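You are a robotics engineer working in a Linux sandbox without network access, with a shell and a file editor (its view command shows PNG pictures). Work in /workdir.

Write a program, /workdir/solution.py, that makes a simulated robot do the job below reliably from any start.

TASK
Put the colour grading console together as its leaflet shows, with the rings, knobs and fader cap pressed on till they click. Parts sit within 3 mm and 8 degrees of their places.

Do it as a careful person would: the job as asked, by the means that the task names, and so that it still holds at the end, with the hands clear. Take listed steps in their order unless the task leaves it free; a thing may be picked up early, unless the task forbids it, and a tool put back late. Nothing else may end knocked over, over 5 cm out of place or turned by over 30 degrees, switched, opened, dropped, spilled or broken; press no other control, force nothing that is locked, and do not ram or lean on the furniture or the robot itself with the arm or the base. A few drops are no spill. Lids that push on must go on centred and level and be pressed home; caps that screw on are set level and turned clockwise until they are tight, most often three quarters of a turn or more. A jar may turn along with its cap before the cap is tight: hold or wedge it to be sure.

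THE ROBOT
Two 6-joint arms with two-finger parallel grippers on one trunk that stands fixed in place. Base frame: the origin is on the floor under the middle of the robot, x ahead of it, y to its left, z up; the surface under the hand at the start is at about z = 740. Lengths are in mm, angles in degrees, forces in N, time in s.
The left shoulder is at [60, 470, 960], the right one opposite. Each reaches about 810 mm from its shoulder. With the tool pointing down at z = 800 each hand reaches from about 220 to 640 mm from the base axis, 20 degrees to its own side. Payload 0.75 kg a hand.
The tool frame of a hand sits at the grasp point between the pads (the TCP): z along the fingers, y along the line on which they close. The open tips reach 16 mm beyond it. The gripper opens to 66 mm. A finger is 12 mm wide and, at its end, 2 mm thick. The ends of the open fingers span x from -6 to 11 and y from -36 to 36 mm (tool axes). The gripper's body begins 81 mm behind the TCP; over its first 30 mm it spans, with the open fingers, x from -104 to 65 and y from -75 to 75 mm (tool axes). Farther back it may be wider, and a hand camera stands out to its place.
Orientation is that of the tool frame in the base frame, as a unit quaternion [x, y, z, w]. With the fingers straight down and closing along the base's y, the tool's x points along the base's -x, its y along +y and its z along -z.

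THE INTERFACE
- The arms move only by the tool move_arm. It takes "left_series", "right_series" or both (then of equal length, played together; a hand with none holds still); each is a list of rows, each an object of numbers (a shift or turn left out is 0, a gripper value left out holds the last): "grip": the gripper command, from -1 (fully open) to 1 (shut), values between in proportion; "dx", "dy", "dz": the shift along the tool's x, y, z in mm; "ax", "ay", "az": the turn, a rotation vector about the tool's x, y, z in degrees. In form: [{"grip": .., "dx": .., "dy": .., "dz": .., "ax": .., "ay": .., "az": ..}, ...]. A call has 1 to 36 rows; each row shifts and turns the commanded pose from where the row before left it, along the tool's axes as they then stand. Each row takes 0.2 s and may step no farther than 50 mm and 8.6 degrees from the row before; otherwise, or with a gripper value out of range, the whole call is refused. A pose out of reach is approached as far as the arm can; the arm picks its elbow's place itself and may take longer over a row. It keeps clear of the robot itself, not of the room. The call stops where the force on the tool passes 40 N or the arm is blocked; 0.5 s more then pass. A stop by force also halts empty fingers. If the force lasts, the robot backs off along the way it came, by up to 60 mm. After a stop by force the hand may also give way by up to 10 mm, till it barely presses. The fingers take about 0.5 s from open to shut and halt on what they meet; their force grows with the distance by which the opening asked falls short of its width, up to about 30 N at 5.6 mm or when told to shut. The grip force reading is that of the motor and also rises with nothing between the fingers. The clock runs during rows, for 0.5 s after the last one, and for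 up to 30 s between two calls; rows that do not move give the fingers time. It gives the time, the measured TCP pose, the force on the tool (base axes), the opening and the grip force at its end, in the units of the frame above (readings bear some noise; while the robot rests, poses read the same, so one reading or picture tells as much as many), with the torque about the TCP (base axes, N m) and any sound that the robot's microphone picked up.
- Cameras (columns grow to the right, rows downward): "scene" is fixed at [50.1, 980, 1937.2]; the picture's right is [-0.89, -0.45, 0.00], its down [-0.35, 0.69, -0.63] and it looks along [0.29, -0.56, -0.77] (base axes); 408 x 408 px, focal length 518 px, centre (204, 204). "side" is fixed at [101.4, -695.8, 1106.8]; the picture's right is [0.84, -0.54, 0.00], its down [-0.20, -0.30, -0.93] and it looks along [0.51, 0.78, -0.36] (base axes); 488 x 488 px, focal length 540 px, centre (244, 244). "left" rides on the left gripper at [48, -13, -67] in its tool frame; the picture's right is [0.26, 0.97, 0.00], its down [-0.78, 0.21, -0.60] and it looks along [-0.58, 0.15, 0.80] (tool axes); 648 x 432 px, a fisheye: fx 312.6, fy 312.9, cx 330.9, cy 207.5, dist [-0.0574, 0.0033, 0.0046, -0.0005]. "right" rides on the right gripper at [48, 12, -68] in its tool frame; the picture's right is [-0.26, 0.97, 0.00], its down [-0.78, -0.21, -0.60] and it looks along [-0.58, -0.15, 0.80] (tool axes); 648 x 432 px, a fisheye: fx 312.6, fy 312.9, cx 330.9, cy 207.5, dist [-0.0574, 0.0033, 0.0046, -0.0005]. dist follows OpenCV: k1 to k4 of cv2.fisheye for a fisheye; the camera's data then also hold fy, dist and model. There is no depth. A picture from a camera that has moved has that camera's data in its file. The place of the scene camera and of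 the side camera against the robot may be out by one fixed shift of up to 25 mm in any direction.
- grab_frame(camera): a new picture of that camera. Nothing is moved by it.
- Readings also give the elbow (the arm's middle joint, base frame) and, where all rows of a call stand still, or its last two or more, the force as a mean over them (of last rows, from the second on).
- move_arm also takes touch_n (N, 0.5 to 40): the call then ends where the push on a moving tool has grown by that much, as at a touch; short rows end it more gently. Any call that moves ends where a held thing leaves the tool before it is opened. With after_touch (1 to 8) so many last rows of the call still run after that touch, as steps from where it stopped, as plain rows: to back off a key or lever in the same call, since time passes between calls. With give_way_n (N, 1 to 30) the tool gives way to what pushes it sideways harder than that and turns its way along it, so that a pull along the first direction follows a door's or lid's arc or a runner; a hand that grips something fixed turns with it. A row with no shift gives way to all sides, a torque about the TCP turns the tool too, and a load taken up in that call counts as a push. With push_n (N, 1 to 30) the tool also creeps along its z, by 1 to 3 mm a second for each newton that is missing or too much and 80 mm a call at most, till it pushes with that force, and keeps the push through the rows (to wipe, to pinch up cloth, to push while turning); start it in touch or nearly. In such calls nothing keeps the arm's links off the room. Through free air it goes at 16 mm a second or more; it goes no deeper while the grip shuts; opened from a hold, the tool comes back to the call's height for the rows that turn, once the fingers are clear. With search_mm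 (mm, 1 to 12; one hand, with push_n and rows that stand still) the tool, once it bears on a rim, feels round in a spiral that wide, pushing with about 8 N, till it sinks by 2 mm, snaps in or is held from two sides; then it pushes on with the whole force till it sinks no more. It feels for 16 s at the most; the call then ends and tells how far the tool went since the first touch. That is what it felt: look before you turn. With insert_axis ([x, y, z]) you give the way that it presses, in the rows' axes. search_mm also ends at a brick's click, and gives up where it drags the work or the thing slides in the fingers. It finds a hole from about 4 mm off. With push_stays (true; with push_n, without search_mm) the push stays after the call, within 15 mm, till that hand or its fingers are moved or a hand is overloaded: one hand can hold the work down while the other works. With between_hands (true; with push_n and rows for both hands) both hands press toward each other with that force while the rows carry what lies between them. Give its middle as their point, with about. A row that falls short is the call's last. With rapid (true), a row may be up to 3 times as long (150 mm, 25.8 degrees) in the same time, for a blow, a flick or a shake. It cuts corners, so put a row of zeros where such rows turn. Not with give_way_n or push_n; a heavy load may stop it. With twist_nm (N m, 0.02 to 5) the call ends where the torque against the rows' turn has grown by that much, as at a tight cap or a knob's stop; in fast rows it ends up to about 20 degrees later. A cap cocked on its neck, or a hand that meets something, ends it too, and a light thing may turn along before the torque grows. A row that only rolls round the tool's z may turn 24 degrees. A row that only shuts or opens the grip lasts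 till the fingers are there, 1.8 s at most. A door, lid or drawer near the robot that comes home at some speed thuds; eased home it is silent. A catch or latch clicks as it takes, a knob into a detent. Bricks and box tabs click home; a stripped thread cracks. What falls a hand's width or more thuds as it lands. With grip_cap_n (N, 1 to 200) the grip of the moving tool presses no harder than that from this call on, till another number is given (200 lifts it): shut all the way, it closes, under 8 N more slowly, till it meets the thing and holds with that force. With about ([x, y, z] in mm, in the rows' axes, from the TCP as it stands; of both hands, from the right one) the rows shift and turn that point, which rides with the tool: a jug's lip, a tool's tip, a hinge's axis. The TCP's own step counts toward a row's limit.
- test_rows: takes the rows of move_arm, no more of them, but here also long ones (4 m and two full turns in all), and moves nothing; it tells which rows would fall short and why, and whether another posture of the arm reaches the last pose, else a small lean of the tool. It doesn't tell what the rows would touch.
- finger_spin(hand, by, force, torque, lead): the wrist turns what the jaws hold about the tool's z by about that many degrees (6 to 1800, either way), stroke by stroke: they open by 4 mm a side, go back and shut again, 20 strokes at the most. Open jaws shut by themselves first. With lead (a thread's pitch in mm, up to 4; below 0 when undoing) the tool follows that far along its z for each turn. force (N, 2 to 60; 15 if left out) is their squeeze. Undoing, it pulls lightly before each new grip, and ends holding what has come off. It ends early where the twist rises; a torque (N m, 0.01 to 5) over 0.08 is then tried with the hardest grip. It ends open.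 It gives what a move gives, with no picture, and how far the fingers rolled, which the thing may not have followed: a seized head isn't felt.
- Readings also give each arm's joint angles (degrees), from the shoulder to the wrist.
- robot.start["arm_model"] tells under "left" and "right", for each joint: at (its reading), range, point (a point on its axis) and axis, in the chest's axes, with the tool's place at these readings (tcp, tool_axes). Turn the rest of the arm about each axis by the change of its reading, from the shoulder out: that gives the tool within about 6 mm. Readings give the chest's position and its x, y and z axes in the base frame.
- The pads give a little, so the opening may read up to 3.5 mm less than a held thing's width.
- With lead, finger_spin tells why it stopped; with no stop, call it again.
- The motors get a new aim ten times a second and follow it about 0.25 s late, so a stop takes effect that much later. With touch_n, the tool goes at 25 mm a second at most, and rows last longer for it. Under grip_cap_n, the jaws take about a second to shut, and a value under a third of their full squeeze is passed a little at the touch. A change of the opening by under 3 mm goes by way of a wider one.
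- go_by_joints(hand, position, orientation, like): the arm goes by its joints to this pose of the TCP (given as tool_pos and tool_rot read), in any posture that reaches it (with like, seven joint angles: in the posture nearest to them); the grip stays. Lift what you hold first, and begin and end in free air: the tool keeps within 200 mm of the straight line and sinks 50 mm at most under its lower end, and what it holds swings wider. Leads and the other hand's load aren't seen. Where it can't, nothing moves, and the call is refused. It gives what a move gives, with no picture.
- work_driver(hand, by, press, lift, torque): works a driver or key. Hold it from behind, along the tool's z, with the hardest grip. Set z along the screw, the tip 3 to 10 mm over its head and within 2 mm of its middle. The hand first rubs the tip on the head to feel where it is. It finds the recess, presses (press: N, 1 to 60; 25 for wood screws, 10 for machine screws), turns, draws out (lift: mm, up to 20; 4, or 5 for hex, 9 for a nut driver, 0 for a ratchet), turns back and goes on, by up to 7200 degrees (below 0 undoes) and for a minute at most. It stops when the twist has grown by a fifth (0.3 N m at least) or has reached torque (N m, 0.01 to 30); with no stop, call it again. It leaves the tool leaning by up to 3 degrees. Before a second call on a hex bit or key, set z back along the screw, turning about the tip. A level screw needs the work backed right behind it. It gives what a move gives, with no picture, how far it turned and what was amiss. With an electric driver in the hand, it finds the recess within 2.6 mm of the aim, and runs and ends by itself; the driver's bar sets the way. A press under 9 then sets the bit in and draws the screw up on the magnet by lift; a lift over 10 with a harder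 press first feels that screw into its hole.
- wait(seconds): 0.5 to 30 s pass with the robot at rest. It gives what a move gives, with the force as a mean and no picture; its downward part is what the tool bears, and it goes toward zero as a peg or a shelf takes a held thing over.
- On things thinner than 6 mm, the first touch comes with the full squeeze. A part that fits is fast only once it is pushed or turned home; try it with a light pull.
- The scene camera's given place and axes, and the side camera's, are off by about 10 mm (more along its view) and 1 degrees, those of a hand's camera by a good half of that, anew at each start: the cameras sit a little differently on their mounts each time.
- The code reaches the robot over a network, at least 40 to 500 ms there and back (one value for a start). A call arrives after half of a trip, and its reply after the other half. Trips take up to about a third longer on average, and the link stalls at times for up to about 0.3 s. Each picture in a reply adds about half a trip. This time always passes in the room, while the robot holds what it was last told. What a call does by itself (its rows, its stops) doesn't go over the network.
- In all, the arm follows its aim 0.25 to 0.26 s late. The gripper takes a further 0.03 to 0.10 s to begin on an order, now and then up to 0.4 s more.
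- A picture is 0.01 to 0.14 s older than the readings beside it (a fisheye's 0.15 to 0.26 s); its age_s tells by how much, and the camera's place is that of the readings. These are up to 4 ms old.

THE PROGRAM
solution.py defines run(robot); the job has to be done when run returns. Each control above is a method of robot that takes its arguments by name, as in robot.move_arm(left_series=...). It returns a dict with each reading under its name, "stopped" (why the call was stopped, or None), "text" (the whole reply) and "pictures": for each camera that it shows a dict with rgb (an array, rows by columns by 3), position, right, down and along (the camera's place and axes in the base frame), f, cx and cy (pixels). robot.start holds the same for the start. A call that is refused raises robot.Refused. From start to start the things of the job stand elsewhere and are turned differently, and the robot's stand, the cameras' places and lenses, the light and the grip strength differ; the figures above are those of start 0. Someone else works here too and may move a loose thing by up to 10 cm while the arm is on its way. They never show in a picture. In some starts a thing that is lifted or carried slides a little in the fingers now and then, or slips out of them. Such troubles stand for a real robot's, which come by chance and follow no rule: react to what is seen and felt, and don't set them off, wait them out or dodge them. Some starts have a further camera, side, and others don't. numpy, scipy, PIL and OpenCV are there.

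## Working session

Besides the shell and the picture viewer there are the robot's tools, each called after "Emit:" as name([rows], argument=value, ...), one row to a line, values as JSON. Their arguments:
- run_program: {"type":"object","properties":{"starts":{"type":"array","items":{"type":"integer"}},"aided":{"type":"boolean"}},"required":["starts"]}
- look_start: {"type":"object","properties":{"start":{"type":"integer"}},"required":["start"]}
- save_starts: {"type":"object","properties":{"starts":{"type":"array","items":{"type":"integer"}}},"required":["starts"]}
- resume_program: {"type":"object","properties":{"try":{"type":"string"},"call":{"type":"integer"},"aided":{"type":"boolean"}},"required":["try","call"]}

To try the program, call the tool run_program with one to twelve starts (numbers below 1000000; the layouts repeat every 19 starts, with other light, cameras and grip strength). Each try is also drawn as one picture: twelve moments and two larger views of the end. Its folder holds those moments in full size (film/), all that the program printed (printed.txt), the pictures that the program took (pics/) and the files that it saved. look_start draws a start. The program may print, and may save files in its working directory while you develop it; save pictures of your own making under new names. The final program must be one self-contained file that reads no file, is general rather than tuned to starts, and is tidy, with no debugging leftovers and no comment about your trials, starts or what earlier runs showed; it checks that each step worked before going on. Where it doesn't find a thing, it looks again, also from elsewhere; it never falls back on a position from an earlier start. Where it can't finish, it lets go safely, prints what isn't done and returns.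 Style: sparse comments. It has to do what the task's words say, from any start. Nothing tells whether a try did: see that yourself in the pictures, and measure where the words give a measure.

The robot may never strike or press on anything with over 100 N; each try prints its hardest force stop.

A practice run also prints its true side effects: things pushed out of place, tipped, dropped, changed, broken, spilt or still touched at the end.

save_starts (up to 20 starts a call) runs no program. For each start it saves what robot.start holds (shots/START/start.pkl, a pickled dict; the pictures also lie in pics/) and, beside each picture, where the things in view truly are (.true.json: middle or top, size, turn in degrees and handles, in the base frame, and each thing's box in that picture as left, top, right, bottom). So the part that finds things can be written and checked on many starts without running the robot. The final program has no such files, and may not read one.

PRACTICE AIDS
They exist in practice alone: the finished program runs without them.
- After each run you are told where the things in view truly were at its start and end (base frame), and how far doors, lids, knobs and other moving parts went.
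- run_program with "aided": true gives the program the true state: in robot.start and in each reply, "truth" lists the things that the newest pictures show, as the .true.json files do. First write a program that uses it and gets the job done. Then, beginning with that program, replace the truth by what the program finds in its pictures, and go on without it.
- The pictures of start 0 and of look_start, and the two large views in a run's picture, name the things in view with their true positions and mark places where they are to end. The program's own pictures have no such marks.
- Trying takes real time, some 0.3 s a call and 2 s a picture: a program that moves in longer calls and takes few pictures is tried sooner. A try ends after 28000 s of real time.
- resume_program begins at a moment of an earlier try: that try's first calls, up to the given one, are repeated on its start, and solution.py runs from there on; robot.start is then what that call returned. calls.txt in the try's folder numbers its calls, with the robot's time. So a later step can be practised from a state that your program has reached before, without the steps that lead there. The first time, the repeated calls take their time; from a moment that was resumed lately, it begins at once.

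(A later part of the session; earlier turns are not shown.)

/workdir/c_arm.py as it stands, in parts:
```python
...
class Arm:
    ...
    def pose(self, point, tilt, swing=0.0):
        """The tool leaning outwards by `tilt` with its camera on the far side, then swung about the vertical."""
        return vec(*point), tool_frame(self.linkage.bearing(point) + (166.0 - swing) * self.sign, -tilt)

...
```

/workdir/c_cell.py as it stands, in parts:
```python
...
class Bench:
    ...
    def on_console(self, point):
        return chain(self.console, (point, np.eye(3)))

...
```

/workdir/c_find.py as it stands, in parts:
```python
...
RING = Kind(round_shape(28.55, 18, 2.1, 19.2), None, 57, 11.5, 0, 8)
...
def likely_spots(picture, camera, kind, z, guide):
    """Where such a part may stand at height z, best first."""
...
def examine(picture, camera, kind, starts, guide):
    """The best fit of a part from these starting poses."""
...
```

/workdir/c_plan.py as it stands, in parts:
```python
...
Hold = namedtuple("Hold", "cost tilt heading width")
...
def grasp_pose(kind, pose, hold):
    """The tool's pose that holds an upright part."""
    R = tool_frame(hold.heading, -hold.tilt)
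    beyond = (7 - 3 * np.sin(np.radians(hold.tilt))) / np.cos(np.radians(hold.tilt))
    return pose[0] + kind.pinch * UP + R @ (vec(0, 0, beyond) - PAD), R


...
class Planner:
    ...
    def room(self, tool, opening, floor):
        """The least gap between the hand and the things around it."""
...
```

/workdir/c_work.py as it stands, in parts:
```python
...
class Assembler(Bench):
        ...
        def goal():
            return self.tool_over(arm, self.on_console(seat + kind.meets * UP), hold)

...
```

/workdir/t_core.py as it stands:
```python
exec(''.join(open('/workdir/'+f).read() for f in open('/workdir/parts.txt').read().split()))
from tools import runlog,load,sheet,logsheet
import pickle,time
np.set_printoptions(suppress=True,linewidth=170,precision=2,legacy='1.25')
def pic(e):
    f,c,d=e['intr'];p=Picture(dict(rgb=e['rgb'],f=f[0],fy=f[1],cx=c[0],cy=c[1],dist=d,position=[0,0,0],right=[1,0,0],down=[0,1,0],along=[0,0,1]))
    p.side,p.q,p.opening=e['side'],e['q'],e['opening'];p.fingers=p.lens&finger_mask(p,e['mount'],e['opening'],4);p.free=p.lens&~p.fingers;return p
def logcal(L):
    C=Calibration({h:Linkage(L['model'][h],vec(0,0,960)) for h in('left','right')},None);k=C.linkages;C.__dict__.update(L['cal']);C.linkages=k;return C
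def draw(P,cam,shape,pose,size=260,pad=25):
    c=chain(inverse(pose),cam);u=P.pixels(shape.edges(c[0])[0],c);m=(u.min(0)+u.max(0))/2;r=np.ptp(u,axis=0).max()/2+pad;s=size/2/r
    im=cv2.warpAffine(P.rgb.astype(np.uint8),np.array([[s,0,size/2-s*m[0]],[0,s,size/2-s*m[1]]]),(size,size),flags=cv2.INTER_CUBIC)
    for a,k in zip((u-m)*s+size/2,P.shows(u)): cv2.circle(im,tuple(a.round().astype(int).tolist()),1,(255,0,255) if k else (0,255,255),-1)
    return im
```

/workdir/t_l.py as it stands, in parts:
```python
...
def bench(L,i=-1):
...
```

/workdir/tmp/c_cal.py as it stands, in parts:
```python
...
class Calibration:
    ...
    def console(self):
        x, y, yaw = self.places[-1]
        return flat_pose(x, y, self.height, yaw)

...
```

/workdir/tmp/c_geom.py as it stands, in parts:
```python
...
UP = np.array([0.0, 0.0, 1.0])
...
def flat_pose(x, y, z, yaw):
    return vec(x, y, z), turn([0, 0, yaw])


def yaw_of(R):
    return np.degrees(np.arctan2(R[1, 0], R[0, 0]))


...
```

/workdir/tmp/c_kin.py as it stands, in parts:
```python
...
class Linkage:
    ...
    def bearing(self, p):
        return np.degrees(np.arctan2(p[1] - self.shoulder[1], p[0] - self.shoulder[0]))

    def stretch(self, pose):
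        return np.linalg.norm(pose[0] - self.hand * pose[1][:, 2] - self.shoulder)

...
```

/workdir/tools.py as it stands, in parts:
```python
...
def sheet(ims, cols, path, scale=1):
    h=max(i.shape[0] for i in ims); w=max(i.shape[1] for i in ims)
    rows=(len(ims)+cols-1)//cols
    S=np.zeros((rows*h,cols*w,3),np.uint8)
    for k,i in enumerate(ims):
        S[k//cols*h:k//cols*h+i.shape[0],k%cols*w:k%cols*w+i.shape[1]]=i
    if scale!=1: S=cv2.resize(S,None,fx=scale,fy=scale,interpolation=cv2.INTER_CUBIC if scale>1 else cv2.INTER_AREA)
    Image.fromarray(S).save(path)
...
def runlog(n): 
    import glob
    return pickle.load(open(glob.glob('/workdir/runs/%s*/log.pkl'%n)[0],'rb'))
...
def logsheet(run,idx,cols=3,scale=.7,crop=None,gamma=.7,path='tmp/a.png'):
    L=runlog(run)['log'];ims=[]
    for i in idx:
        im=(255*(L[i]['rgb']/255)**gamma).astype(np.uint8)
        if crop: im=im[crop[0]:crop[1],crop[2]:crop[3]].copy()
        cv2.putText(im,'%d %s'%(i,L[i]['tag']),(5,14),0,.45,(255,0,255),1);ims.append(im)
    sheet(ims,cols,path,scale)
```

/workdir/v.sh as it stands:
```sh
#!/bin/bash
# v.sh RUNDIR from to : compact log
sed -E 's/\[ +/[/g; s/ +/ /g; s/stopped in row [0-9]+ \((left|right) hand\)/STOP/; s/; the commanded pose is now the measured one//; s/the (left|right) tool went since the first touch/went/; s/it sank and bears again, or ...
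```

```bash
cd /workdir && cat c_arm.py t_l.py tools.py
```

```text
# ---------------------------------------------------------------- moving an arm

REACH = 598.0     # from shoulder to wrist
CRUISE = 865.0
PAD = vec(3, 0, 17)     # between the fingertips, in the tool's frame


class Trouble(Exception):
    """A step didn't work out."""


class Stuck(Exception):
    """There is no way to go on."""


class Arm:
    """One arm, steered by its joints' aims. Poses are those of the calibrated tool."""
    SLACK = vec(0.1, 1.1, 0.35, 0.2, 0.2, 0.2)   # how far friction holds each joint behind its aim
    DROOP = vec(0, 1.3, 0, 0, 0.2, 0)            # and how far its weight takes it beyond
    FINE = vec(0.06, 0.2, 0.3, 0.3, 0.25, 0.4)
    SPRING = 250e3                               # of the shoulder, in N mm per radian

    def __init__(self, robot, side, cal):
        self.robot, self.side, self.cal, self.linkage = robot, side, cal, cal.linkages[side]
        self.sign = 1 if side == "left" else -1
        self.part, self.held, self.width, self.clicked, self.parked = None, None, 0.0, False, False
        self.note(robot.start)
        self.way, self.droop = np.zeros(6), self.DROOP
        self.anchor(self.q)

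    def note(self, reply):
        side = self.side
        read = vec(*reply[side + "_tool_pos"]), Rotation.from_quat(reply[side + "_tool_rot"]).as_matrix()
        q = np.array(reply[side + "_joint angles"], float)[self.linkage.used]
        J = self.linkage.jacobian(q)
        self.q = q + np.linalg.solve(J.T @ J + np.eye(6), J.T @ gap(self.linkage.pose(q), read))
        self.opening, self.stopped = reply[side + "_opening"], reply.get("stopped")
        self.listen(reply)

    def listen(self, reply):
        """A part snaps as it clicks home, and pops if it comes off again."""
        for sound in re.findall(r"snap|click|pop", " ".join(re.findall(r"heard:.*", reply["text"]))):
            self.clicked = sound != "pop"

    def tool(self):
        return self.cal.tool(self.side, self.q)

    def joints_for(self, pose, near=None):
        q = self.linkage.joints(pose, near)
        return q - self.cal.error(self.side, q)

    def rows(self, aims, pace):
        """Rows through these aims. The robot rounds shifts to 0.1 mm, so each row makes up for the last."""
        rows, q = [], self.aim
        for aim in aims:
            rates = [self.linkage.jacobian(q + (aim - q) * t) @ (aim - q) for t in np.linspace(0, 1, 5)]
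            n = int(max(max(np.linalg.norm(r[:3]) / pace, np.linalg.norm(r[3:]) / 7.5) for r in rates)) + 1
            for i in range(n):
                shift, R = chain(inverse(self.command), self.linkage.pose(q + (aim - q) * (i + 1) / n))
                step = np.r_[shift.round(1), turn_of(R).round(2)]
                self.command = chain(self.command, (step[:3], turn(step[3:])))
                rows.append(dict(zip(("dx", "dy", "dz", "ax", "ay", "az"), step.tolist())))
            q = aim
        return rows

    def send(self, rows, **options):
        for i in range(0, len(rows), 36):
            self.note(self.robot.move_arm(**{self.side + "_series": rows[i:i + 36]}, **options))
            if self.stopped:
                self.aim, self.command = self.q, self.linkage.pose(self.q)
                break

    def play(self, aims, pace=40, opening=None):
        rows = self.rows(aims, pace)
        if opening is not None:
            rows[0]["grip"] = grip_for(opening)
        self.aim, self.parked = aims[-1], False
        self.send(rows)
        if self.stopped:
            why = self.stopped
            self.relax()
            raise Trouble(why)

    def anchor(self, aim):
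        """Sets the aim outright, since a stop leaves it unknown."""
        pose = self.linkage.pose(aim)
        like = np.zeros(7)
        like[self.linkage.used] = aim
        try:
            self.note(self.robot.go_by_joints(hand=self.side, position=pose[0].tolist(), like=like.tolist(),
                                              orientation=Rotation.from_matrix(pose[1]).as_quat().tolist()))
            self.aim = self.q if self.stopped else aim
        except self.robot.Refused:
            self.aim = self.q
        self.command = self.linkage.pose(self.aim)

    def relax(self):
        self.anchor(self.q - self.droop)

    def go(self, goals, pace=40, opening=None):
        """Through these joint angles, allowing for each joint's slack."""
        aims, q, way = [], self.q, self.way
        for goal in goals:
            way = np.where(abs(goal - q) > self.FINE, np.sign(goal - q), way)
            aims.append(goal - self.droop + way * self.SLACK)
            q = goal
        self.play(aims, pace, opening)
        self.way = way
        if abs(self.q - q).max() > 4:
            self.anchor(self.aim)
        else:
            droop = 0.5 * self.droop + 0.5 * (self.q - self.aim + way * self.SLACK)
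            self.droop = self.DROOP + np.clip(droop - self.DROOP, -1.0, 1.0)

    def line(self, pose, pace=15):
        start, goals = self.tool(), [self.q]
        n = int(np.linalg.norm(pose[0] - start[0]) / 15) + 1
        for i in range(n):
            goals.append(self.joints_for(self.pulled_in(nudge(start, gap(start, pose) * (i + 1) / n), REACH), goals[-1]))
        self.go(goals[1:], pace)

    def rise(self, by):
        point, R = self.tool()
        self.line((point + by * UP, R))

    def shift(self, by):
        point, R = self.linkage.pose(self.aim)
        self.play([self.linkage.joints(self.pulled_in((point + by, R), REACH + 3), self.aim)], 6)

    def sink(self, point, stages):
        """Down to these heights over a point, making up for what each stage missed."""
        for k, height in enumerate(list(stages) + [stages[-1]] * 2):
            miss = point + height * UP - self.tool()[0]
            if k >= len(stages) and miss[2] > -1.2:
                break
            self.shift(vec(*miss[:2], min(miss[2], 0)))

    def press(self, newtons):
        """Bears down with the shoulder alone, so that the wrist keeps its set, and eases off again."""
        aim = self.aim.copy()
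        lever = np.linalg.norm((self.tool()[0] - self.linkage.shoulder)[:2])
        aim[1] = self.q[1] - self.droop[1] + self.SLACK[1] + np.degrees(newtons * lever / self.SPRING)
        self.play([aim], 5)
        self.relax()

    def seek(self, newtons, width):
        """Feels for the hole and pushes home."""
        self.send([{}] * 2, push_n=newtons, search_mm=width, insert_axis=(-UP @ self.tool()[1]).tolist())

    def grip(self, opening):
        for _ in range(2):
            self.send([{"grip": grip_for(opening)}])
            if not self.stopped:
                break
            self.relax()

    def look(self):
        self.note(self.robot.wait(seconds=0.5))
        reply = self.robot.grab_frame(camera=self.side)
        self.listen(reply)
        picture = Picture(reply["pictures"][self.side])
        picture.q, picture.opening = self.q, self.opening
        return self.mask(picture)

    def mask(self, picture):
        picture.fingers = picture.lens & finger_mask(picture, self.mount(), picture.opening, 4)
        picture.free = picture.lens & ~picture.fingers
        return picture

    def mount(self):
        return self.cal.mount(self.side)

    def camera(self, picture):
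        return chain(self.cal.tool(self.side, picture.q), self.mount())

    def pose(self, point, tilt, swing=0.0):
        """The tool leaning outwards by `tilt` with its camera on the far side, then swung about the vertical."""
        return vec(*point), tool_frame(self.linkage.bearing(point) + (166.0 - swing) * self.sign, -tilt)

    def overlook(self, point, away, swing=0.0):
        """A pose from which the camera sees a point clear of the fingers."""
        eye, axes = self.mount()
        for tilt in range(20, 55, 5):
            R = self.pose(point, tilt, swing)[1]
            pose = point - R @ (eye + away * axes @ unit(vec(0, -0.3, 1))), R
            if self.linkage.stretch(pose) < 585:
                break
        return self.pulled_in(pose)

    def pulled_in(self, pose, stretch=585.0):
        point, R = pose
        while self.linkage.stretch((point, R)) > stretch:
            point = point + unit(self.linkage.shoulder + self.linkage.hand * R[:, 2] - point)
        return point, R

    def travel(self, pose, opening=None):
        """By the joints, rising first and sinking last."""
        now = self.tool()
        ends = [self.pulled_in((vec(*p[:2], max(p[2], CRUISE)), R), REACH - 3) for p, R in (now, pose)]
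        first, last = self.joints_for(ends[0], self.q), self.joints_for(ends[1])
        goals = [first] if now[0][2] < CRUISE - 10 else []
        for t in (0.25, 0.5, 0.75):
            q = first + (last - first) * t
            point, R = self.cal.tool(self.side, q)
            if point[2] < CRUISE - 12:
                goals.append(self.joints_for(self.pulled_in((vec(*point[:2], CRUISE), R), REACH - 3), q))
        goals.append(last)
        if pose[0][2] < CRUISE:
            goals.append(self.joints_for(self.pulled_in(pose, REACH), last))
        self.go(goals, opening=opening)

    def park(self):
        if not self.parked:
            self.travel(self.pose(self.linkage.shoulder + vec(330, 20 * self.sign, 0), 10))
            self.parked = True


def grip_for(opening):
    return float(np.clip(1 - opening / 33.0, -1, 1))


def calibration_for(start):
    chest, linkages, mounts = vec(*start["chest position"]), {}, {}
    for side in ("left", "right"):
        linkages[side] = Linkage(start["arm_model"][side], chest)
        tool = vec(*start[side + "_tool_pos"]), Rotation.from_quat(start[side + "_tool_rot"]).as_matrix()
        mounts[side] = chain(inverse(tool), Picture(start["pictures"][side]).read_pose)
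    return Calibration(linkages, mounts)


from t_core import *
import glob
def entries(pat):
    for d in sorted(glob.glob('runs/'+pat)):
        try: L=pickle.load(open(d+'/log.pkl','rb'))
        except FileNotFoundError: continue
        for i,e in enumerate(L['log']): yield d[5:].replace('_start','/'),i,e
def true_things(e):
    c=[t for t in e['truth'] or [] if 'case' in t['name']]
    return {t['name']:t for t in e['truth'] or []}
def bench(L,i=-1):
    e=L['log'][i];B=Assembler.__new__(Assembler);B.cal=logcal(L);B.console=e.get('console1',e['console']);B.phantoms=[]
    B.arms=[]
    for s in('right','left'):
        a=Arm.__new__(Arm);a.side,a.cal,a.linkage,a.sign,a.part=s,B.cal,B.cal.linkages[s],1 if s=='left' else -1,None;B.arms.append(a)
    B.parts=[Part(f"{place} trackball", BALL, SOCKETS[k]) for place, k in (("right", 2), ("middle", 1), ("left", 0))]+[Part(f"{shade} ring", RING, seat) for shade, seat in zip(("black", "grey", "white"), SOCKETS)]+[Part(f"{colour} knob", KNOBS[colour], seat) for colour, seat in SHAFTS.items()]+[Part("fader cap", CAP, FADER)]
    for p in B.parts:
        p.pose=e['poses'][p.name]
        if p.name in e['sits']: p.sits=[s for s in(*SOCKETS,*SHAFTS.values(),FADER) if (s==e['sits'][p.name]).all()][0]
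    return B
import pickle, json, numpy as np, cv2
from PIL import Image
def load(s): return pickle.load(open(f'/workdir/shots/{s}/start.pkl','rb'))
def truth(s):
    import glob
    out={}
    for f in glob.glob(f'/workdir/shots/{s}/pics/*.true.json'):
        for t in json.load(open(f))['things']:
            out[(t['name'],tuple(t['centre']))]=t
    return list(out.values())
def sheet(ims, cols, path, scale=1):
    h=max(i.shape[0] for i in ims); w=max(i.shape[1] for i in ims)
    rows=(len(ims)+cols-1)//cols
    S=np.zeros((rows*h,cols*w,3),np.uint8)
    for k,i in enumerate(ims):
        S[k//cols*h:k//cols*h+i.shape[0],k%cols*w:k%cols*w+i.shape[1]]=i
    if scale!=1: S=cv2.resize(S,None,fx=scale,fy=scale,interpolation=cv2.INTER_CUBIC if scale>1 else cv2.INTER_AREA)
    Image.fromarray(S).save(path)
from scipy.spatial.transform import Rotation as Rot
from scipy.optimize import least_squares
np.set_printoptions(suppress=True,linewidth=170,precision=2)
K=(312.6,312.9,330.9,207.5); D=np.array([-0.0574,0.0033,0.0046,-0.0005])
def proj(P):
    r=np.hypot(P[...,0],P[...,1])+1e-12; t=np.arctan2(r,P[...,2]); t2=t*t
    s=t*(1+t2*(D[0]+t2*(D[1]+t2*(D[2]+t2*D[3]))))/r
    return np.stack([K[0]*s*P[...,0]+K[2],K[1]*s*P[...,1]+K[3]],-1)
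def ray(uv):
    uv=np.asarray(uv,float);x=(uv[...,0]-K[2])/K[0];y=(uv[...,1]-K[3])/K[1];d=np.hypot(x,y)+1e-12;t=d.copy()
    for _ in range(12):
        t2=t*t;t=d/(1+t2*(D[0]+t2*(D[1]+t2*(D[2]+t2*D[3]))))
    return np.stack([np.sin(t)*x/d,np.sin(t)*y/d,np.cos(t)],-1)
def campose(c):
    R=np.stack([c['right'],c['down'],c['along']],1);u,_,v=np.linalg.svd(R);return np.array(c['position'],float),u@v
def runlog(n): 
    import glob
    return pickle.load(open(glob.glob('/workdir/runs/%s*/log.pkl'%n)[0],'rb'))
def conframe(t):
    t=[x for x in t if 'console' in x['name']][0]
    return np.array([t['centre'][0],t['centre'][1],740.]),Rot.from_euler('z',t['yaw'],degrees=True).as_matrix()
def ortho(rgb,p,R,z,x0=-165,x1=165,y0=-100,y1=100,s=3):
    X,Y=np.meshgrid(np.arange(x0,x1,1/s),np.arange(y1,y0,-1/s))
    uv=proj((np.stack([X,Y,np.full_like(X,z)],-1)-p)@R).astype(np.float32)
    return cv2.remap(rgb,uv[...,0],uv[...,1],cv2.INTER_CUBIC)
def logsheet(run,idx,cols=3,scale=.7,crop=None,gamma=.7,path='tmp/a.png'):
    L=runlog(run)['log'];ims=[]
    for i in idx:
        im=(255*(L[i]['rgb']/255)**gamma).astype(np.uint8)
        if crop: im=im[crop[0]:crop[1],crop[2]:crop[3]].copy()
        cv2.putText(im,'%d %s'%(i,L[i]['tag']),(5,14),0,.45,(255,0,255),1);ims.append(im)
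    sheet(ims,cols,path,scale)
```

```bash
cd /workdir && cat t_core.py && python -c "
from tools import *
logsheet('015_start112',[47,48,49,63],cols=2,scale=1)
"
```

```text
exec(''.join(open('/workdir/'+f).read() for f in open('/workdir/parts.txt').read().split()))
from tools import runlog,load,sheet,logsheet
import pickle,time
np.set_printoptions(suppress=True,linewidth=170,precision=2,legacy='1.25')
def pic(e):
    f,c,d=e['intr'];p=Picture(dict(rgb=e['rgb'],f=f[0],fy=f[1],cx=c[0],cy=c[1],dist=d,position=[0,0,0],right=[1,0,0],down=[0,1,0],along=[0,0,1]))
    p.side,p.q,p.opening=e['side'],e['q'],e['opening'];p.fingers=p.lens&finger_mask(p,e['mount'],e['opening'],4);p.free=p.lens&~p.fingers;return p
def logcal(L):
    C=Calibration({h:Linkage(L['model'][h],vec(0,0,960)) for h in('left','right')},None);k=C.linkages;C.__dict__.update(L['cal']);C.linkages=k;return C
def draw(P,cam,shape,pose,size=260,pad=25):
    c=chain(inverse(pose),cam);u=P.pixels(shape.edges(c[0])[0],c);m=(u.min(0)+u.max(0))/2;r=np.ptp(u,axis=0).max()/2+pad;s=size/2/r
    im=cv2.warpAffine(P.rgb.astype(np.uint8),np.array([[s,0,size/2-s*m[0]],[0,s,size/2-s*m[1]]]),(size,size),flags=cv2.INTER_CUBIC)
    for a,k in zip((u-m)*s+size/2,P.shows(u)): cv2.circle(im,tuple(a.round().astype(int).tolist()),1,(255,0,255) if k else (0,255,255),-1)
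    return im
```

View /workdir/tmp/a.png

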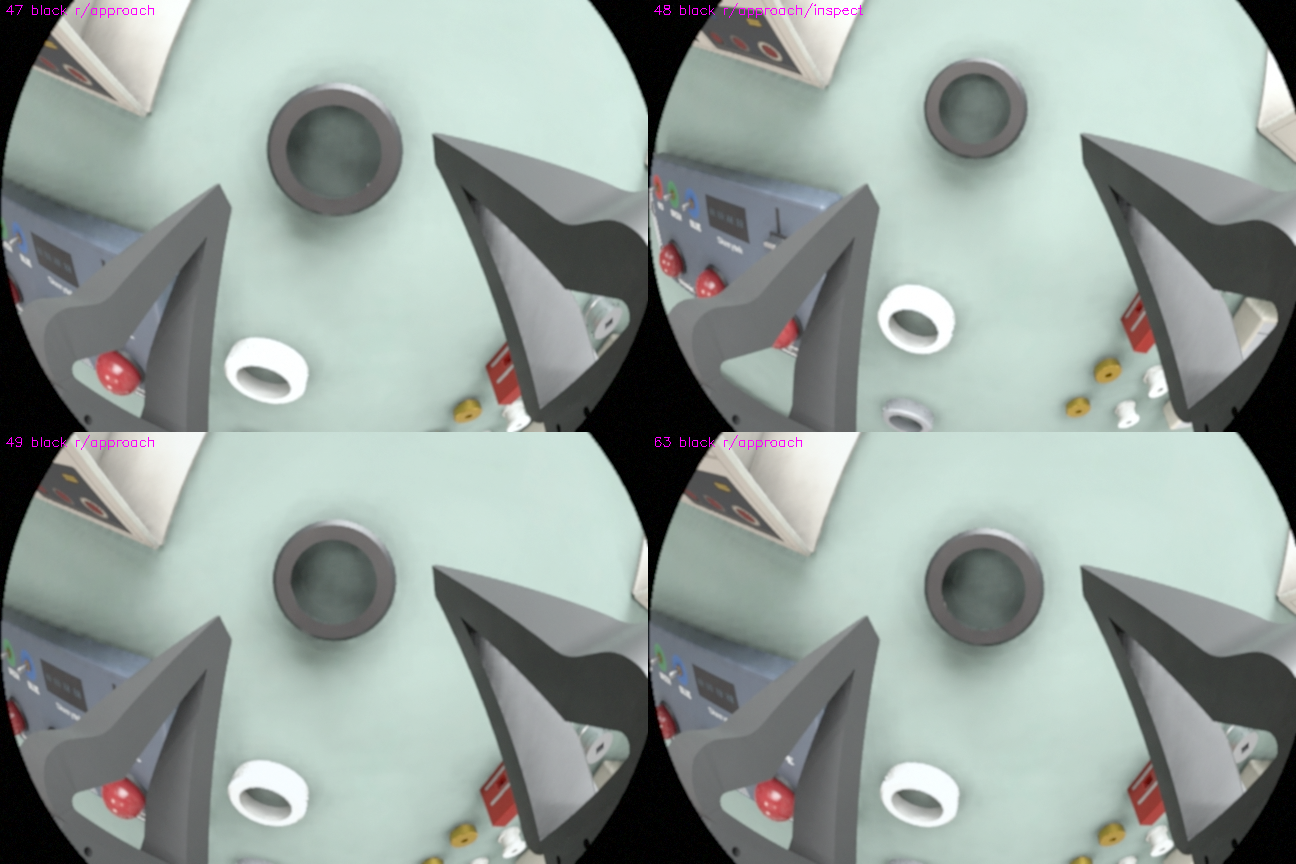

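```bash
cd /workdir && cat c_pic.py && cat > t_a.py <<'E'
from t_l import *
L=runlog('015_start112')
ims=[]
for i in (47,48,49,63):
    e=L['log'][i];P=pic(e);cam=e['camera']
    sp=likely_spots(P,cam,RING,e['table'],None)
    print(i,cam[0],e['table'],sp[:4])
    for s in sp[:2]:
        r=examine(P,cam,RING,[flat_pose(*s,0)],None);print('  ',r.pose[0],r.misfit,r.visible)
    r=examine(P,cam,RING,[flat_pose(*sp[0],0)],None)
    ims.append(draw(P,cam,RING.shape,r.pose,400))
    ims.append(draw(P,cam,RING.shape,flat_pose(*sp[0],0),400))
sheet(ims,4,'tmp/a.png')
E
python t_a.py | cut -c1-250
```

```text
# ---------------------------------------------------------------- pictures

class Picture:
    """A fisheye picture; `free` marks the pixels that the fingers don't hide."""

    def __init__(self, data):
        self.rgb = np.asarray(data["rgb"])[..., :3].astype(np.float32)
        self.focal = vec(data["f"], data.get("fy", data["f"]))
        self.centre = vec(data["cx"], data["cy"])
        self.dist = np.asarray(data["dist"], float)
        self.read_pose = vec(*data["position"]), square(np.stack([data["right"], data["down"], data["along"]], 1))
        rows, cols = self.rgb.shape[:2]
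        v, u = np.mgrid[:rows, :cols]
        self.lens = (np.hypot(u - self.centre[0], v - self.centre[1]) < 0.98 * self.focal[0]) \
            & (u > 3) & (v > 3) & (u < cols - 4) & (v < rows - 4)
        self.free, self.fingers = self.lens, None

    def bend(self, t):
        k, s = self.dist, t * t
        return 1 + s * (k[0] + s * (k[1] + s * (k[2] + s * k[3])))

    def pixels(self, points, camera):
        p = (points - camera[0]) @ camera[1]
        r = np.hypot(p[..., 0], p[..., 1]) + 1e-9
        t = np.arctan2(r, p[..., 2])
        return p[..., :2] * (t * self.bend(np.minimum(t, 1.5)) / r)[..., None] * self.focal + self.centre

    def rays(self, pixels, camera):
        p = (np.asarray(pixels, float) - self.centre) / self.focal
        t = d = np.linalg.norm(p, axis=-1, keepdims=True) + 1e-9
        for _ in range(8):
            t = d / self.bend(t)
        return np.concatenate([np.sin(t) * p / d, np.cos(t)], -1) @ camera[1].T

    def shows(self, pixels, mask=None):
        mask = self.free if mask is None else mask
        at = np.clip(np.round(pixels), 0, [mask.shape[1] - 1, mask.shape[0] - 1]).astype(int)
        return mask[at[..., 1], at[..., 0]]

    def normals(self, points, along, outward, camera):
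        """Pixels of outline points, and the outline's outward normals in the picture."""
        at = self.pixels(points, camera)
        t = unit(self.pixels(points + 0.05 * along, camera) - at)
        n = np.stack([t[:, 1], -t[:, 0]], 1)
        side = ((self.pixels(points + 0.05 * outward, camera) - at) * n).sum(1)
        return at, n * np.where(side < 0, -1.0, 1.0)[:, None]

    def from_above(self, camera, z, xs, ys):
        x, y = np.meshgrid(xs, ys, indexing="ij")
        at = self.pixels(np.stack([x, y, np.full_like(x, z)], -1), camera)
        return sample(self.rgb, at), self.shows(at)


def disc(radius):
    return cv2.getStructuringElement(cv2.MORPH_ELLIPSE, (2 * radius + 1,) * 2)


def sample(image, at):
    at = at.astype(np.float32)
    return cv2.remap(image, at[..., 0], at[..., 1], cv2.INTER_LINEAR, borderMode=cv2.BORDER_REPLICATE)


def find_edges(image, at, normals, reach, contrast=None, least=8.0):
    """The nearest strong edge along each normal, to a fraction of a pixel.

    `contrast` is the expected colour inside less that outside; without it any step counts.
    """
    s = np.arange(-reach - 2, reach + 2.01, 0.5)
    line = at[:, None] + s[None, :, None] * normals[:, None]
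    across = 1.5 * normals[:, None, ::-1] * [1, -1]
    profile = (sample(image, line) + sample(image, line + across) + sample(image, line - across)) / 3
    profile = profile.reshape(len(at), len(s), -1)
    step = profile[:, :-4] - profile[:, 4:]
    step = (step[:, :-2] + 2 * step[:, 1:-1] + step[:, 2:]) / 4
    g = np.linalg.norm(step, axis=2) if contrast is None else (step * unit(contrast)[..., None, :]).sum(2)
    s = s[3:-3]
    i, k = np.arange(len(at)), np.argmax((g * np.exp(-0.5 * (s / reach) ** 2))[:, 1:-1], 1) + 1
    a, b, c = g[i, k - 1], g[i, k], g[i, k + 1]
    shift = s[k] + 0.5 * np.clip(0.5 * (a - c) / np.minimum(a - 2 * b + c, -1e-6), -0.5, 0.5)
    return at + shift[:, None] * normals, (b >= a) & (b >= c) & (b > least)


def robust_fit(miss, x, stiffness, scale, home=None):
    """Gauss-Newton with Cauchy weights, x tied to `home`. Gives x, the misses and the information."""
    home = x if home is None else home
    r = miss(x)
    J = np.stack([(miss(x + 1e-3 * e) - r) / 1e-3 for e in np.eye(len(x))], 1)
    prior, step = np.diag(np.asarray(stiffness, float) ** 2), np.zeros(len(x))
    for soft in (4, 2, 1, 1, 1, 1):
        w = 1 / (1 + ((r + J @ step) / (soft * scale)) ** 2)
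        info = J.T @ (J * w[:, None])
        step = -np.linalg.solve(info + prior, J.T @ (w * r) + prior @ (x - home))
    return x + step, miss(x + step), info


47 [ 696.28 -317.53  876.53] 738.2465814430478 [array([ 672.28, -314.53,  738.25]), array([ 519.28, -307.03,  738.25]), array([ 535.78, -307.03,  738.25]), array([ 702.28, -212.53,  738.25])]
   [ 671.94 -314.63  738.19] 1.9861111111111112 1.0
   [ 516.53 -305.89  738.14] 0.7672131147540984 0.8472222222222222
48 [ 677.74 -331.23  920.3 ] 738.2465814430478 [array([ 671.74, -316.23,  738.25]), array([ 517.24, -307.23,  738.25]), array([ 514.24, -469.23,  738.25]), array([ 458.74, -470.73,  738.25])]
   [ 671.69 -315.54  738.1 ] 1.588888888888889 1.0
   [ 515.46 -306.85  738.08] 0.6303030303030304 0.9166666666666666
49 [ 695.73 -318.49  890.75] 738.2465814430478 [array([ 671.73, -313.99,  738.25]), array([ 517.23, -306.49,  738.25]), array([ 533.73, -306.49,  738.25]), array([ 521.73, -463.99,  738.25])]
   [ 671.93 -314.79  738.15] 1.8055555555555556 1.0
   [ 515.7  -306.03  738.11] 0.84 0.9027777777777778
63 [ 698.88 -316.41  894.11] 738.2465814430478 [array([ 671.88, -314.91,  738.25]), array([ 517.38, -305.91,  738.25]), array([ 533.88, -307.41,  738.25]), array([ 521.88, -464.91,  738.25])]
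   [ 672.16 -314.79  738.17] 1.7875 1.0
   [ 516.21 -306.07  738.08] 0.8666666666666668 0.9375
```

View /workdir/tmp/a.png

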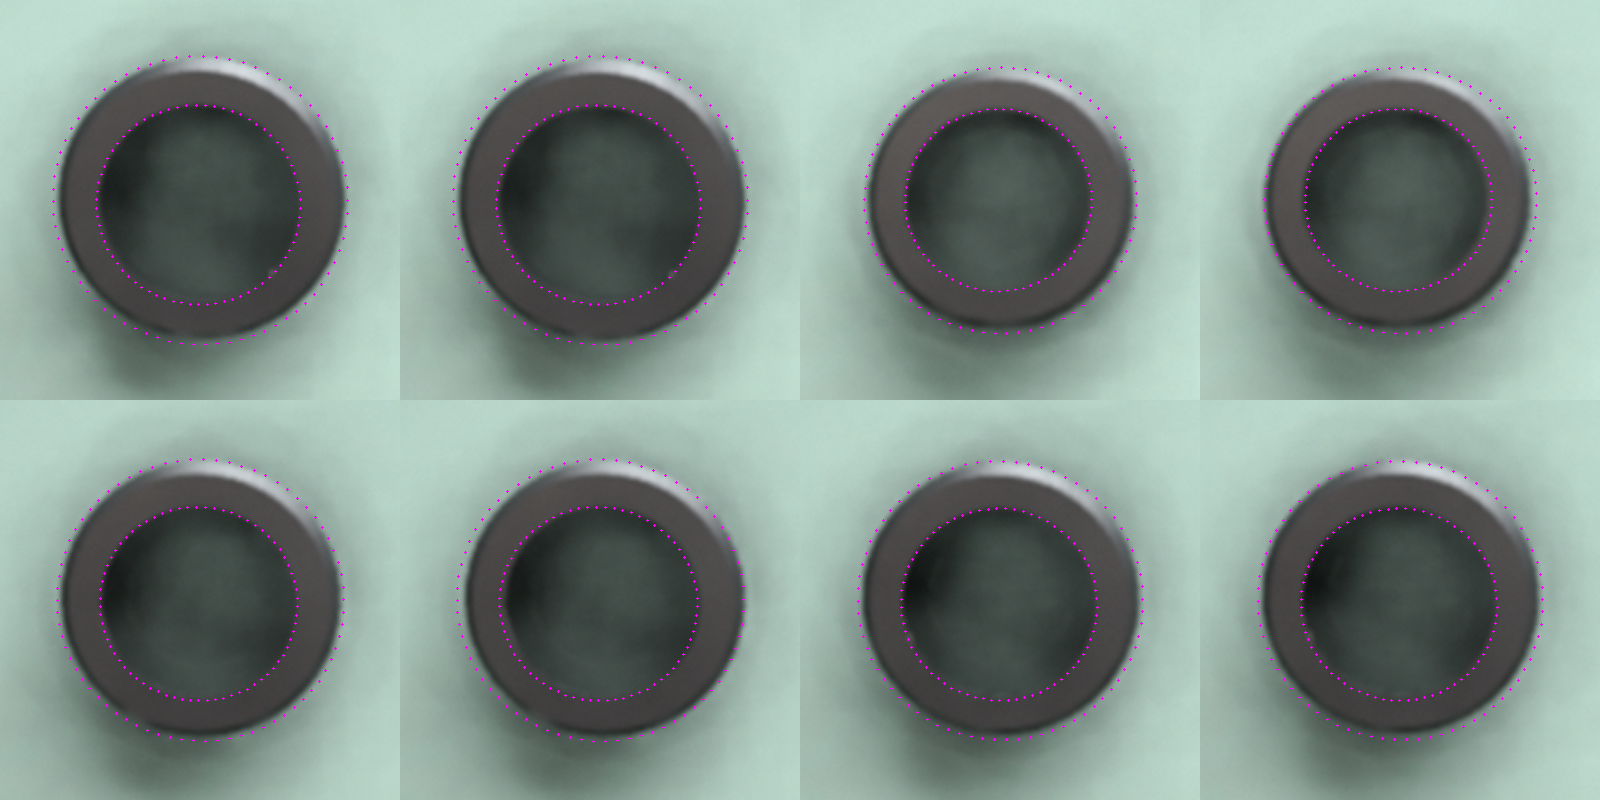

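```bash
cd /workdir && ./v.sh 015_start126 385 445 | head -50; ./v.sh 015_start126 0 445 | grep -E "leg|==|missed" | head -40
```

```text
 386 r went: [0.0, 0.6, -1.2] | heard: snap | STOP: sank op 56.5 at [522.8 -106.5 791.8] F [0.9 1.8 1.9]
 386 seat error [0.4 0.4 -0.3] True
 390 #68 con [-0.2 0.3 -0.3 0.0 ] hits 150 0.81 part off 
 390 exam [0.2 0.0 -0.1] mis 0.99
 390 #68 seated grey ring True
 390 == install white ring call 315
 390 leg right cost 4 tilt 8 w 57 head -134 -134 [589.7 -322.9 740.0 ] -> [497.1 -192.5 772.0 ] 0.0s
 394 #69 shade 0.27 [589.5 -323.0 740.0 ]
 394 #69 reloc 0.2
 400 #70 bottom [0.1 0.0 -0.1 0.0 -0.0 -0.0 ] mis 0.77 vis 0.97 tool [4.6 -0.1 8.9]
 404 #71 held [-0.1 0.1 0.0 -0.0 0.1 -0.0 ] share 0.61 op 56.1
 408 #72 held [0.1 0.0 -0.4 0.0 -0.1 0.0 ] share 0.62 op 56.1
 408 #72 con [-0.1 -0.5 0.4 -0.0 ] hits 81 0.86 part off [2.4 1.2 51.4]
 413 #73 held [0.0 -0.1 -0.2 0.1 -0.1 0.0 ] share 0.80 op 56.1
 413 #73 con [-0.3 0.1 -0.5 0.1] hits 78 0.80 part off [0.3 -1.2 10.9]
 413 seek (14, 5) call 338
 416 r went: [-0.5, 0.4, -0.9] | heard: snap | STOP: sank op 56.1 at [493.6 -197.2 791.2] F [4.1 2.0 5.5]
 416 seat error [1.2 0.2 0.7] True
 420 #74 con [0.4 0.5 0.1 -0.1] hits 102 0.82 part off 
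 420 exam [0.2 -0.1 0.1] mis 0.56
 420 #74 seated white ring True
 420 == install red knob call 344
red knob: neither hand can reach it
red knob: neither hand can reach it
red knob: neither hand can reach it
red knob: neither hand can reach it
red knob: neither hand can reach it
red knob: neither hand can reach it
red knob: neither hand can reach it
red knob: neither hand can reach it
Stopped: neither hand can reach it
Not done: red knob, green knob, blue knob, fader cap
 442 END
 442 cpu 49.157483142 pics 75 calls 363
 100 == install right trackball call 61
 100 leg left cost 14 tilt 35 w 40 head 130 122 [545.4 119.9 764.8] -> [554.0 -11.5 783.0 ] relay 0.4s
 105 leg left cost 14 tilt 35 w 40 head 130 122 [530.2 131.8 765.0 ] -> [554.0 -11.5 783.0 ] relay 0.5s
 138 leg right cost 13 tilt 29 w 40 head -123 -134 [554.5 -11.5 784.3] -> [497.9 -192.9 784.3] 0.1s
right trackball: the fingers missed it
 158 leg right cost 12 tilt 29 w 40 head -123 -134 [554.0 -11.3 783.1] -> [496.9 -192.5 783.1] 0.1s
 187 == install middle trackball call 138
 187 leg left cost 14 tilt 35 w 40 head 134 122 [604.4 124.2 762.8] -> [554.8 -11.2 783.4] relay 0.2s
 222 leg right cost 13 tilt 29 w 40 head -123 -128 [554.5 -11.6 784.4] -> [526.1 -102.2 784.4] 0.1s
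 258 == install left trackball call 203
 258 leg left cost 21 tilt 41 w 40 head 136 122 [674.5 112.5 763.5] -> [554.1 -11.5 782.8] 0.0s
left trackball: the fingers missed it
 278 leg left cost 17 tilt 41 w 40 head 135 122 [666.0 112.2 764.7] -> [554.1 -11.5 782.8] 0.1s
 306 == install black ring call 246
 306 == inspect black ring call 246
 314 == inspect grey ring call 250
 323 == inspect white ring call 253
 326 leg right cost 14 tilt 29 w 57 head -145 -123 [679.8 -234.4 739.9] -> [555.1 -10.6 772.5] 0.0s
 358 == install grey ring call 286
 358 leg right cost 3 tilt 8 w 57 head -127 -128 [329.2 -254.6 740.0 ] -> [525.7 -101.5 771.8] 0.0s
 390 == install white ring call 315
 390 leg right cost 4 tilt 8 w 57 head -134 -134 [589.7 -322.9 740.0 ] -> [497.1 -192.5 772.0 ] 0.0s
 420 == install red knob call 344
```

```bash
cd /workdir && cat c_kin.py | head -70; cat > t_a.py <<'E'
from t_l import *
L=runlog('015_start126');B=bench(L)
print(B.console[0],yaw_of(B.console[1]))
for p in B.parts[6:]:
    print(p.name,p.pose and p.pose[0],B.on_console(p.seat)[0])
p=B.parts[6];Pl=Planner(B,p);goal=B.on_console(p.seat+p.kind.seated*UP)
for arm in B.arms:
    print(arm.side,arm.linkage.hand,arm.linkage.shoulder)
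    for tilt in range(35,75,5):
        out=[]
        for roll in (166,-166,150,-150,120,-120,15,-15):
            h=Hold(0,tilt,arm.linkage.bearing(goal[0])+roll,22);t=grasp_pose(p.kind,goal,h)
            out.append('%d/%.0f'%(arm.linkage.stretch(t),Pl.room(t,40,B.console[0][2])))
        print(tilt,out)
E
python t_a.py | cut -c1-250
```

```text
# ---------------------------------------------------------------- kinematics

class Linkage:
    """The six joints of an arm as its motors read them."""

    def __init__(self, model, chest):
        self.used = [i for i, axis in enumerate(model["axis"]) if np.any(axis)]
        self.at = np.array(model["at"], float)[self.used]
        self.range = np.array(model["range"], float)[self.used]
        self.points = np.array(model["point"], float)[self.used] + chest
        self.axes = unit(np.array(model["axis"], float)[self.used])
        self.tool = vec(*model["tcp"]) + chest, square(np.array(model["tool_axes"], float).T)
        self.shoulder = self.points[1]
        self.hand = np.linalg.norm(self.tool[0] - self.points[4])

    def solve(self, q):
        pose, points, axes = (np.zeros(3), np.eye(3)), [], []
        for point, axis, angle in zip(self.points, self.axes, q - self.at):
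            points.append(pose[0] + pose[1] @ point)
            axes.append(pose[1] @ axis)
            R = turn(axis * angle)
            pose = chain(pose, (point - R @ point, R))
        return chain(pose, self.tool), np.array(points), np.array(axes)

    def pose(self, q):
        return self.solve(q)[0]

    def jacobian(self, q):
        pose, points, axes = self.solve(q)
        return np.vstack([np.radians(np.cross(axes, pose[0] - points)).T, axes.T])

    def weight_torques(self, q):
        pose, points, axes = self.solve(q)
        masses = ((0.4 * points[1] + 0.6 * points[2], 8.0, 1), ((points[2] + points[4]) / 2, 7.0, 2),
                  (points[4] + 80 * pose[1][:, 2], 8.0, 5))
        return sum(np.cross(axes, middle - points)[:, 2] * -w * (np.arange(6) <= last) for middle, w, last in masses) / 1000

    def bearing(self, p):
        return np.degrees(np.arctan2(p[1] - self.shoulder[1], p[0] - self.shoulder[0]))

    def stretch(self, pose):
        return np.linalg.norm(pose[0] - self.hand * pose[1][:, 2] - self.shoulder)

    def joints(self, pose, q=None):
        """Joint angles for a pose with the elbow up; near q if that is given."""
        if q is None:
            q = vec(0, 35, 75, 0, 55, 0)
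            q[0] = self.at[0] + self.axes[0, 2] * (self.bearing(pose[0]) - self.bearing(self.points[4]))
            now, _, axes = self.solve(q)
            q[5] = axes[5, 2] * wrap(yaw_of(pose[1][:, 1:]) - yaw_of(now[1][:, 1:]))
        for _ in range(40):
            step = np.linalg.solve(self.jacobian(q), gap(self.pose(q), pose))
            q = q + step / max(1, abs(step).max() / 12)
            q[2] = max(q[2], 14.0)
            if abs(step).max() < 1e-4:
                break
        return wrap(q)


[ 554.31 -110.77  771.91] -107.46732810447308
red knob [455.73 221.27 740.17] [639.33 -13.82 771.91]
green knob [557.4  227.86 740.16] [624.93 -59.61 771.91]
blue knob [426.8   88.86 740.18] [ 610.52 -105.39  771.91]
fader cap [620.85 230.38 739.97] [ 571.5  -229.4   771.91]
right 199.7106406779568 [  60. -470.  960.]
35 ['618/10', '618/15', '633/12', '633/25', '684/12', '684/12', '856/33', '856/22']
40 ['605/2', '605/2', '622/10', '622/24', '679/7', '679/11', '870/33', '870/22']
45 ['593/-2', '593/-0', '612/9', '612/19', '675/2', '675/10', '884/19', '884/19']
50 ['582/-11', '582/-9', '603/5', '603/5', '672/1', '672/5', '896/5', '896/5']
55 ['574/-12', '574/-11', '596/-9', '596/-9', '670/-9', '670/-9', '907/-9', '907/-9']
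60 ['567/-23', '567/-23', '591/-23', '591/-23', '669/-23', '669/-23', '916/-23', '916/-23']
65 ['563/-38', '563/-38', '588/-38', '588/-38', '669/-38', '669/-38', '925/-38', '925/-38']
70 ['562/-53', '562/-53', '588/-53', '588/-53', '671/-53', '671/-53', '931/-53', '931/-53']
left 199.81373826641646 [ 60. 470. 960.]
35 ['636/20', '636/12', '651/26', '651/14', '701/25', '701/10', '874/16', '874/10']
40 ['622/20', '622/7', '639/25', '639/12', '696/25', '696/4', '888/16', '888/8']
45 ['610/15', '610/2', '629/19', '629/10', '692/19', '692/1', '901/16', '901/8']
50 ['600/5', '600/0', '620/5', '620/5', '689/5', '689/-4', '913/5', '913/5']
55 ['591/-9', '591/-9', '613/-9', '613/-9', '687/-9', '687/-9', '924/-9', '924/-9']
60 ['584/-23', '584/-23', '608/-23', '608/-23', '686/-23', '686/-23', '934/-23', '934/-23']
65 ['580/-38', '580/-38', '605/-38', '605/-38', '686/-38', '686/-38', '942/-38', '942/-38']
70 ['579/-53', '579/-53', '605/-53', '605/-53', '687/-53', '687/-53', '948/-53', '948/-53']
```

```bash
cd /workdir; ls runs | tail -30 | tr '\n' ' '
```

```text
013_start2 013_start3 013_start4 013_start6 013_start8 013_start9 014_start100 014_start101 014_start102 014_start103 014_start104 014_start105 014_start106 014_start107 014_start108 014_start109 014_start110 014_start111 015_start112 015_start113 015_start114 015_start115 015_start116 015_start117 015_start118 015_start123 015_start124 015_start126 015_start129 015_start130 
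```

```bash
cd /workdir && cat sm.py; ./v.sh 015_start124 0 900 | grep -E "leg|==|missed|None" | cut -c1-150 | head -60; ./v.sh 015_start126 138 158
```

```text
import glob,re,sys,numpy as np
for f in sorted(glob.glob('runs/%s*/out.txt'%sys.argv[1])):
    out=[];T=0
    for l in open(f):
        m=re.match(r' *(\d+) ',l)
        if m: T=int(m.group(1))
        h=re.search(r'held \[(.*?)\]',l)
        if h:
            v=np.array(h.group(1).split(),float)
            if np.linalg.norm(v[:3])>1.8 or np.linalg.norm(v[3:])>2: out.append('%d slide %s'%(T,v.round().astype(int).tolist()))
        elif not m and not l.startswith(' '): out.append('%d %s'%(T,l.strip()[:70]))
        elif re.search(r'press (14|22|30)|heard: (pop|thud)|left the|leaves|== search|reloc None|force on|passe|blocked',l): out.append('%d %s'%(T,re.search(r'press (14|22|30)|heard: \w+|left the|leaves|search \w+ \w+|reloc None|force on|passe|blocked',l).group(0)))
    print(f[5:-8],'; '.join(out)[:900])
 110 == install right trackball call 58
 110 leg left cost 17 tilt 20 w 40 head -159 118 [514.2 102.7 764.7] -> [485.7 -2.8 781.9] relay 0.4s
 124 leg left cost 8 tilt 20 w 40 head 127 118 [486.9 124.1 763.8] -> [485.7 -2.8 781.9] relay 0.6s
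 174 leg right cost 7 tilt 17 w 40 head -118 -132 [485.5 -2.8 782.3] -> [469.8 -192.2 782.3] 0.1s
 221 == install middle trackball call 122
 221 leg left cost 17 tilt 41 w 40 head 131 112 [560.3 122.8 761.4] -> [477.6 -97.6 781.8] 0.1s
 271 == install left trackball call 153
 271 leg left cost 12 tilt 29 w 40 head 134 118 [629.8 119.4 762.0 ] -> [485.6 -2.6 781.8] 0.0s
 313 == install black ring call 182
 313 == inspect black ring call 182
 322 == inspect grey ring call 186
 332 == inspect white ring call 189
 338 leg right cost 8 tilt 20 w 57 head -147 -118 [663.5 -256.3 738.7] -> [486.1 -3.1 770.9] 0.0s
 382 == install grey ring call 222
 382 leg right cost 3 tilt 8 w 57 head -128 -124 [358.4 -240.2 738.9] -> [476.9 -97.6 770.5] 0.0s
 426 == install white ring call 252
 426 leg right cost 3 tilt 8 w 57 head -145 -132 [492.6 -302.6 738.7] -> [469.0 -192.5 770.6] 0.0s
 467 == install red knob call 281
 467 leg left cost 18 tilt 32 w 22 head 123 124 [429.3 128.4 740.3] -> [569.1 13.2 772.1] 0.1s
 476 leg left cost 18 tilt 32 w 22 head 123 124 [401.4 146.5 739.1] -> [569.1 13.2 772.1] 0.1s
 519 == install green knob call 314
 519 leg left cost 3 tilt 8 w 22 head 139 107 [585.2 204.5 738.8] -> [340.0 0.0 738.9] relay 0.4s
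 524 #71 reloc None
 524 == inspect green knob call 317
 534 leg left cost 6 tilt 8 w 22 head 42 107 [510.4 182.3 738.9] -> [340.0 0.0 738.9] relay 0.4s
 576 leg right cost 13 tilt 29 w 22 head -107 -125 [340.0 0.0 738.9] -> [567.0 -35.9 776.8] 0.2s
 643 == install blue knob call 392
 643 leg left cost 3 tilt 8 w 22 head 137 107 [533.7 203.8 740.2] -> [340.0 0.0 738.9] relay 0.4s
 654 leg left cost 3 tilt 8 w 22 head 137 107 [501.6 225.2 739.1] -> [340.0 0.0 738.9] relay 0.5s
 694 leg right cost 7 tilt 17 w 22 head -107 -128 [340.0 0.0 738.9] -> [560.6 -81.7 772.3] 0.2s
 744 == install fader cap call 454
 744 leg left cost 27 tilt 32 w 16 head -178 90 [675.5 201.6 738.9] -> [340.0 0.0 738.9] relay 4.0s
 807 leg right cost 5 tilt 8 w 16 head -90 -95 [340.0 0.0 738.9] -> [549.9 -211.3 771.3] 0.2s
 138 #25 con [-0.2 0.1 0.2 0.0 ] hits 189 0.77 part off 
 138 #25 seated right trackball True
 138 leg right cost 13 tilt 29 w 40 head -123 -134 [554.5 -11.5 784.3] -> [497.9 -192.9 784.3] 0.1s
 148 #26 con [-0.4 0.3 -1.2 -0.2] hits 164 0.77 part off 
 148 #26 reloc 0.5
 155 #27 bottom [0.7 -0.6 0.4 -0.0 -0.0 0.0 ] mis 0.09 vis 1.00 tool [6.6 1.3 5.8]
right trackball: the fingers missed it
 158 leg right cost 12 tilt 29 w 40 head -123 -134 [554.0 -11.3 783.1] -> [496.9 -192.5 783.1] 0.1s
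```

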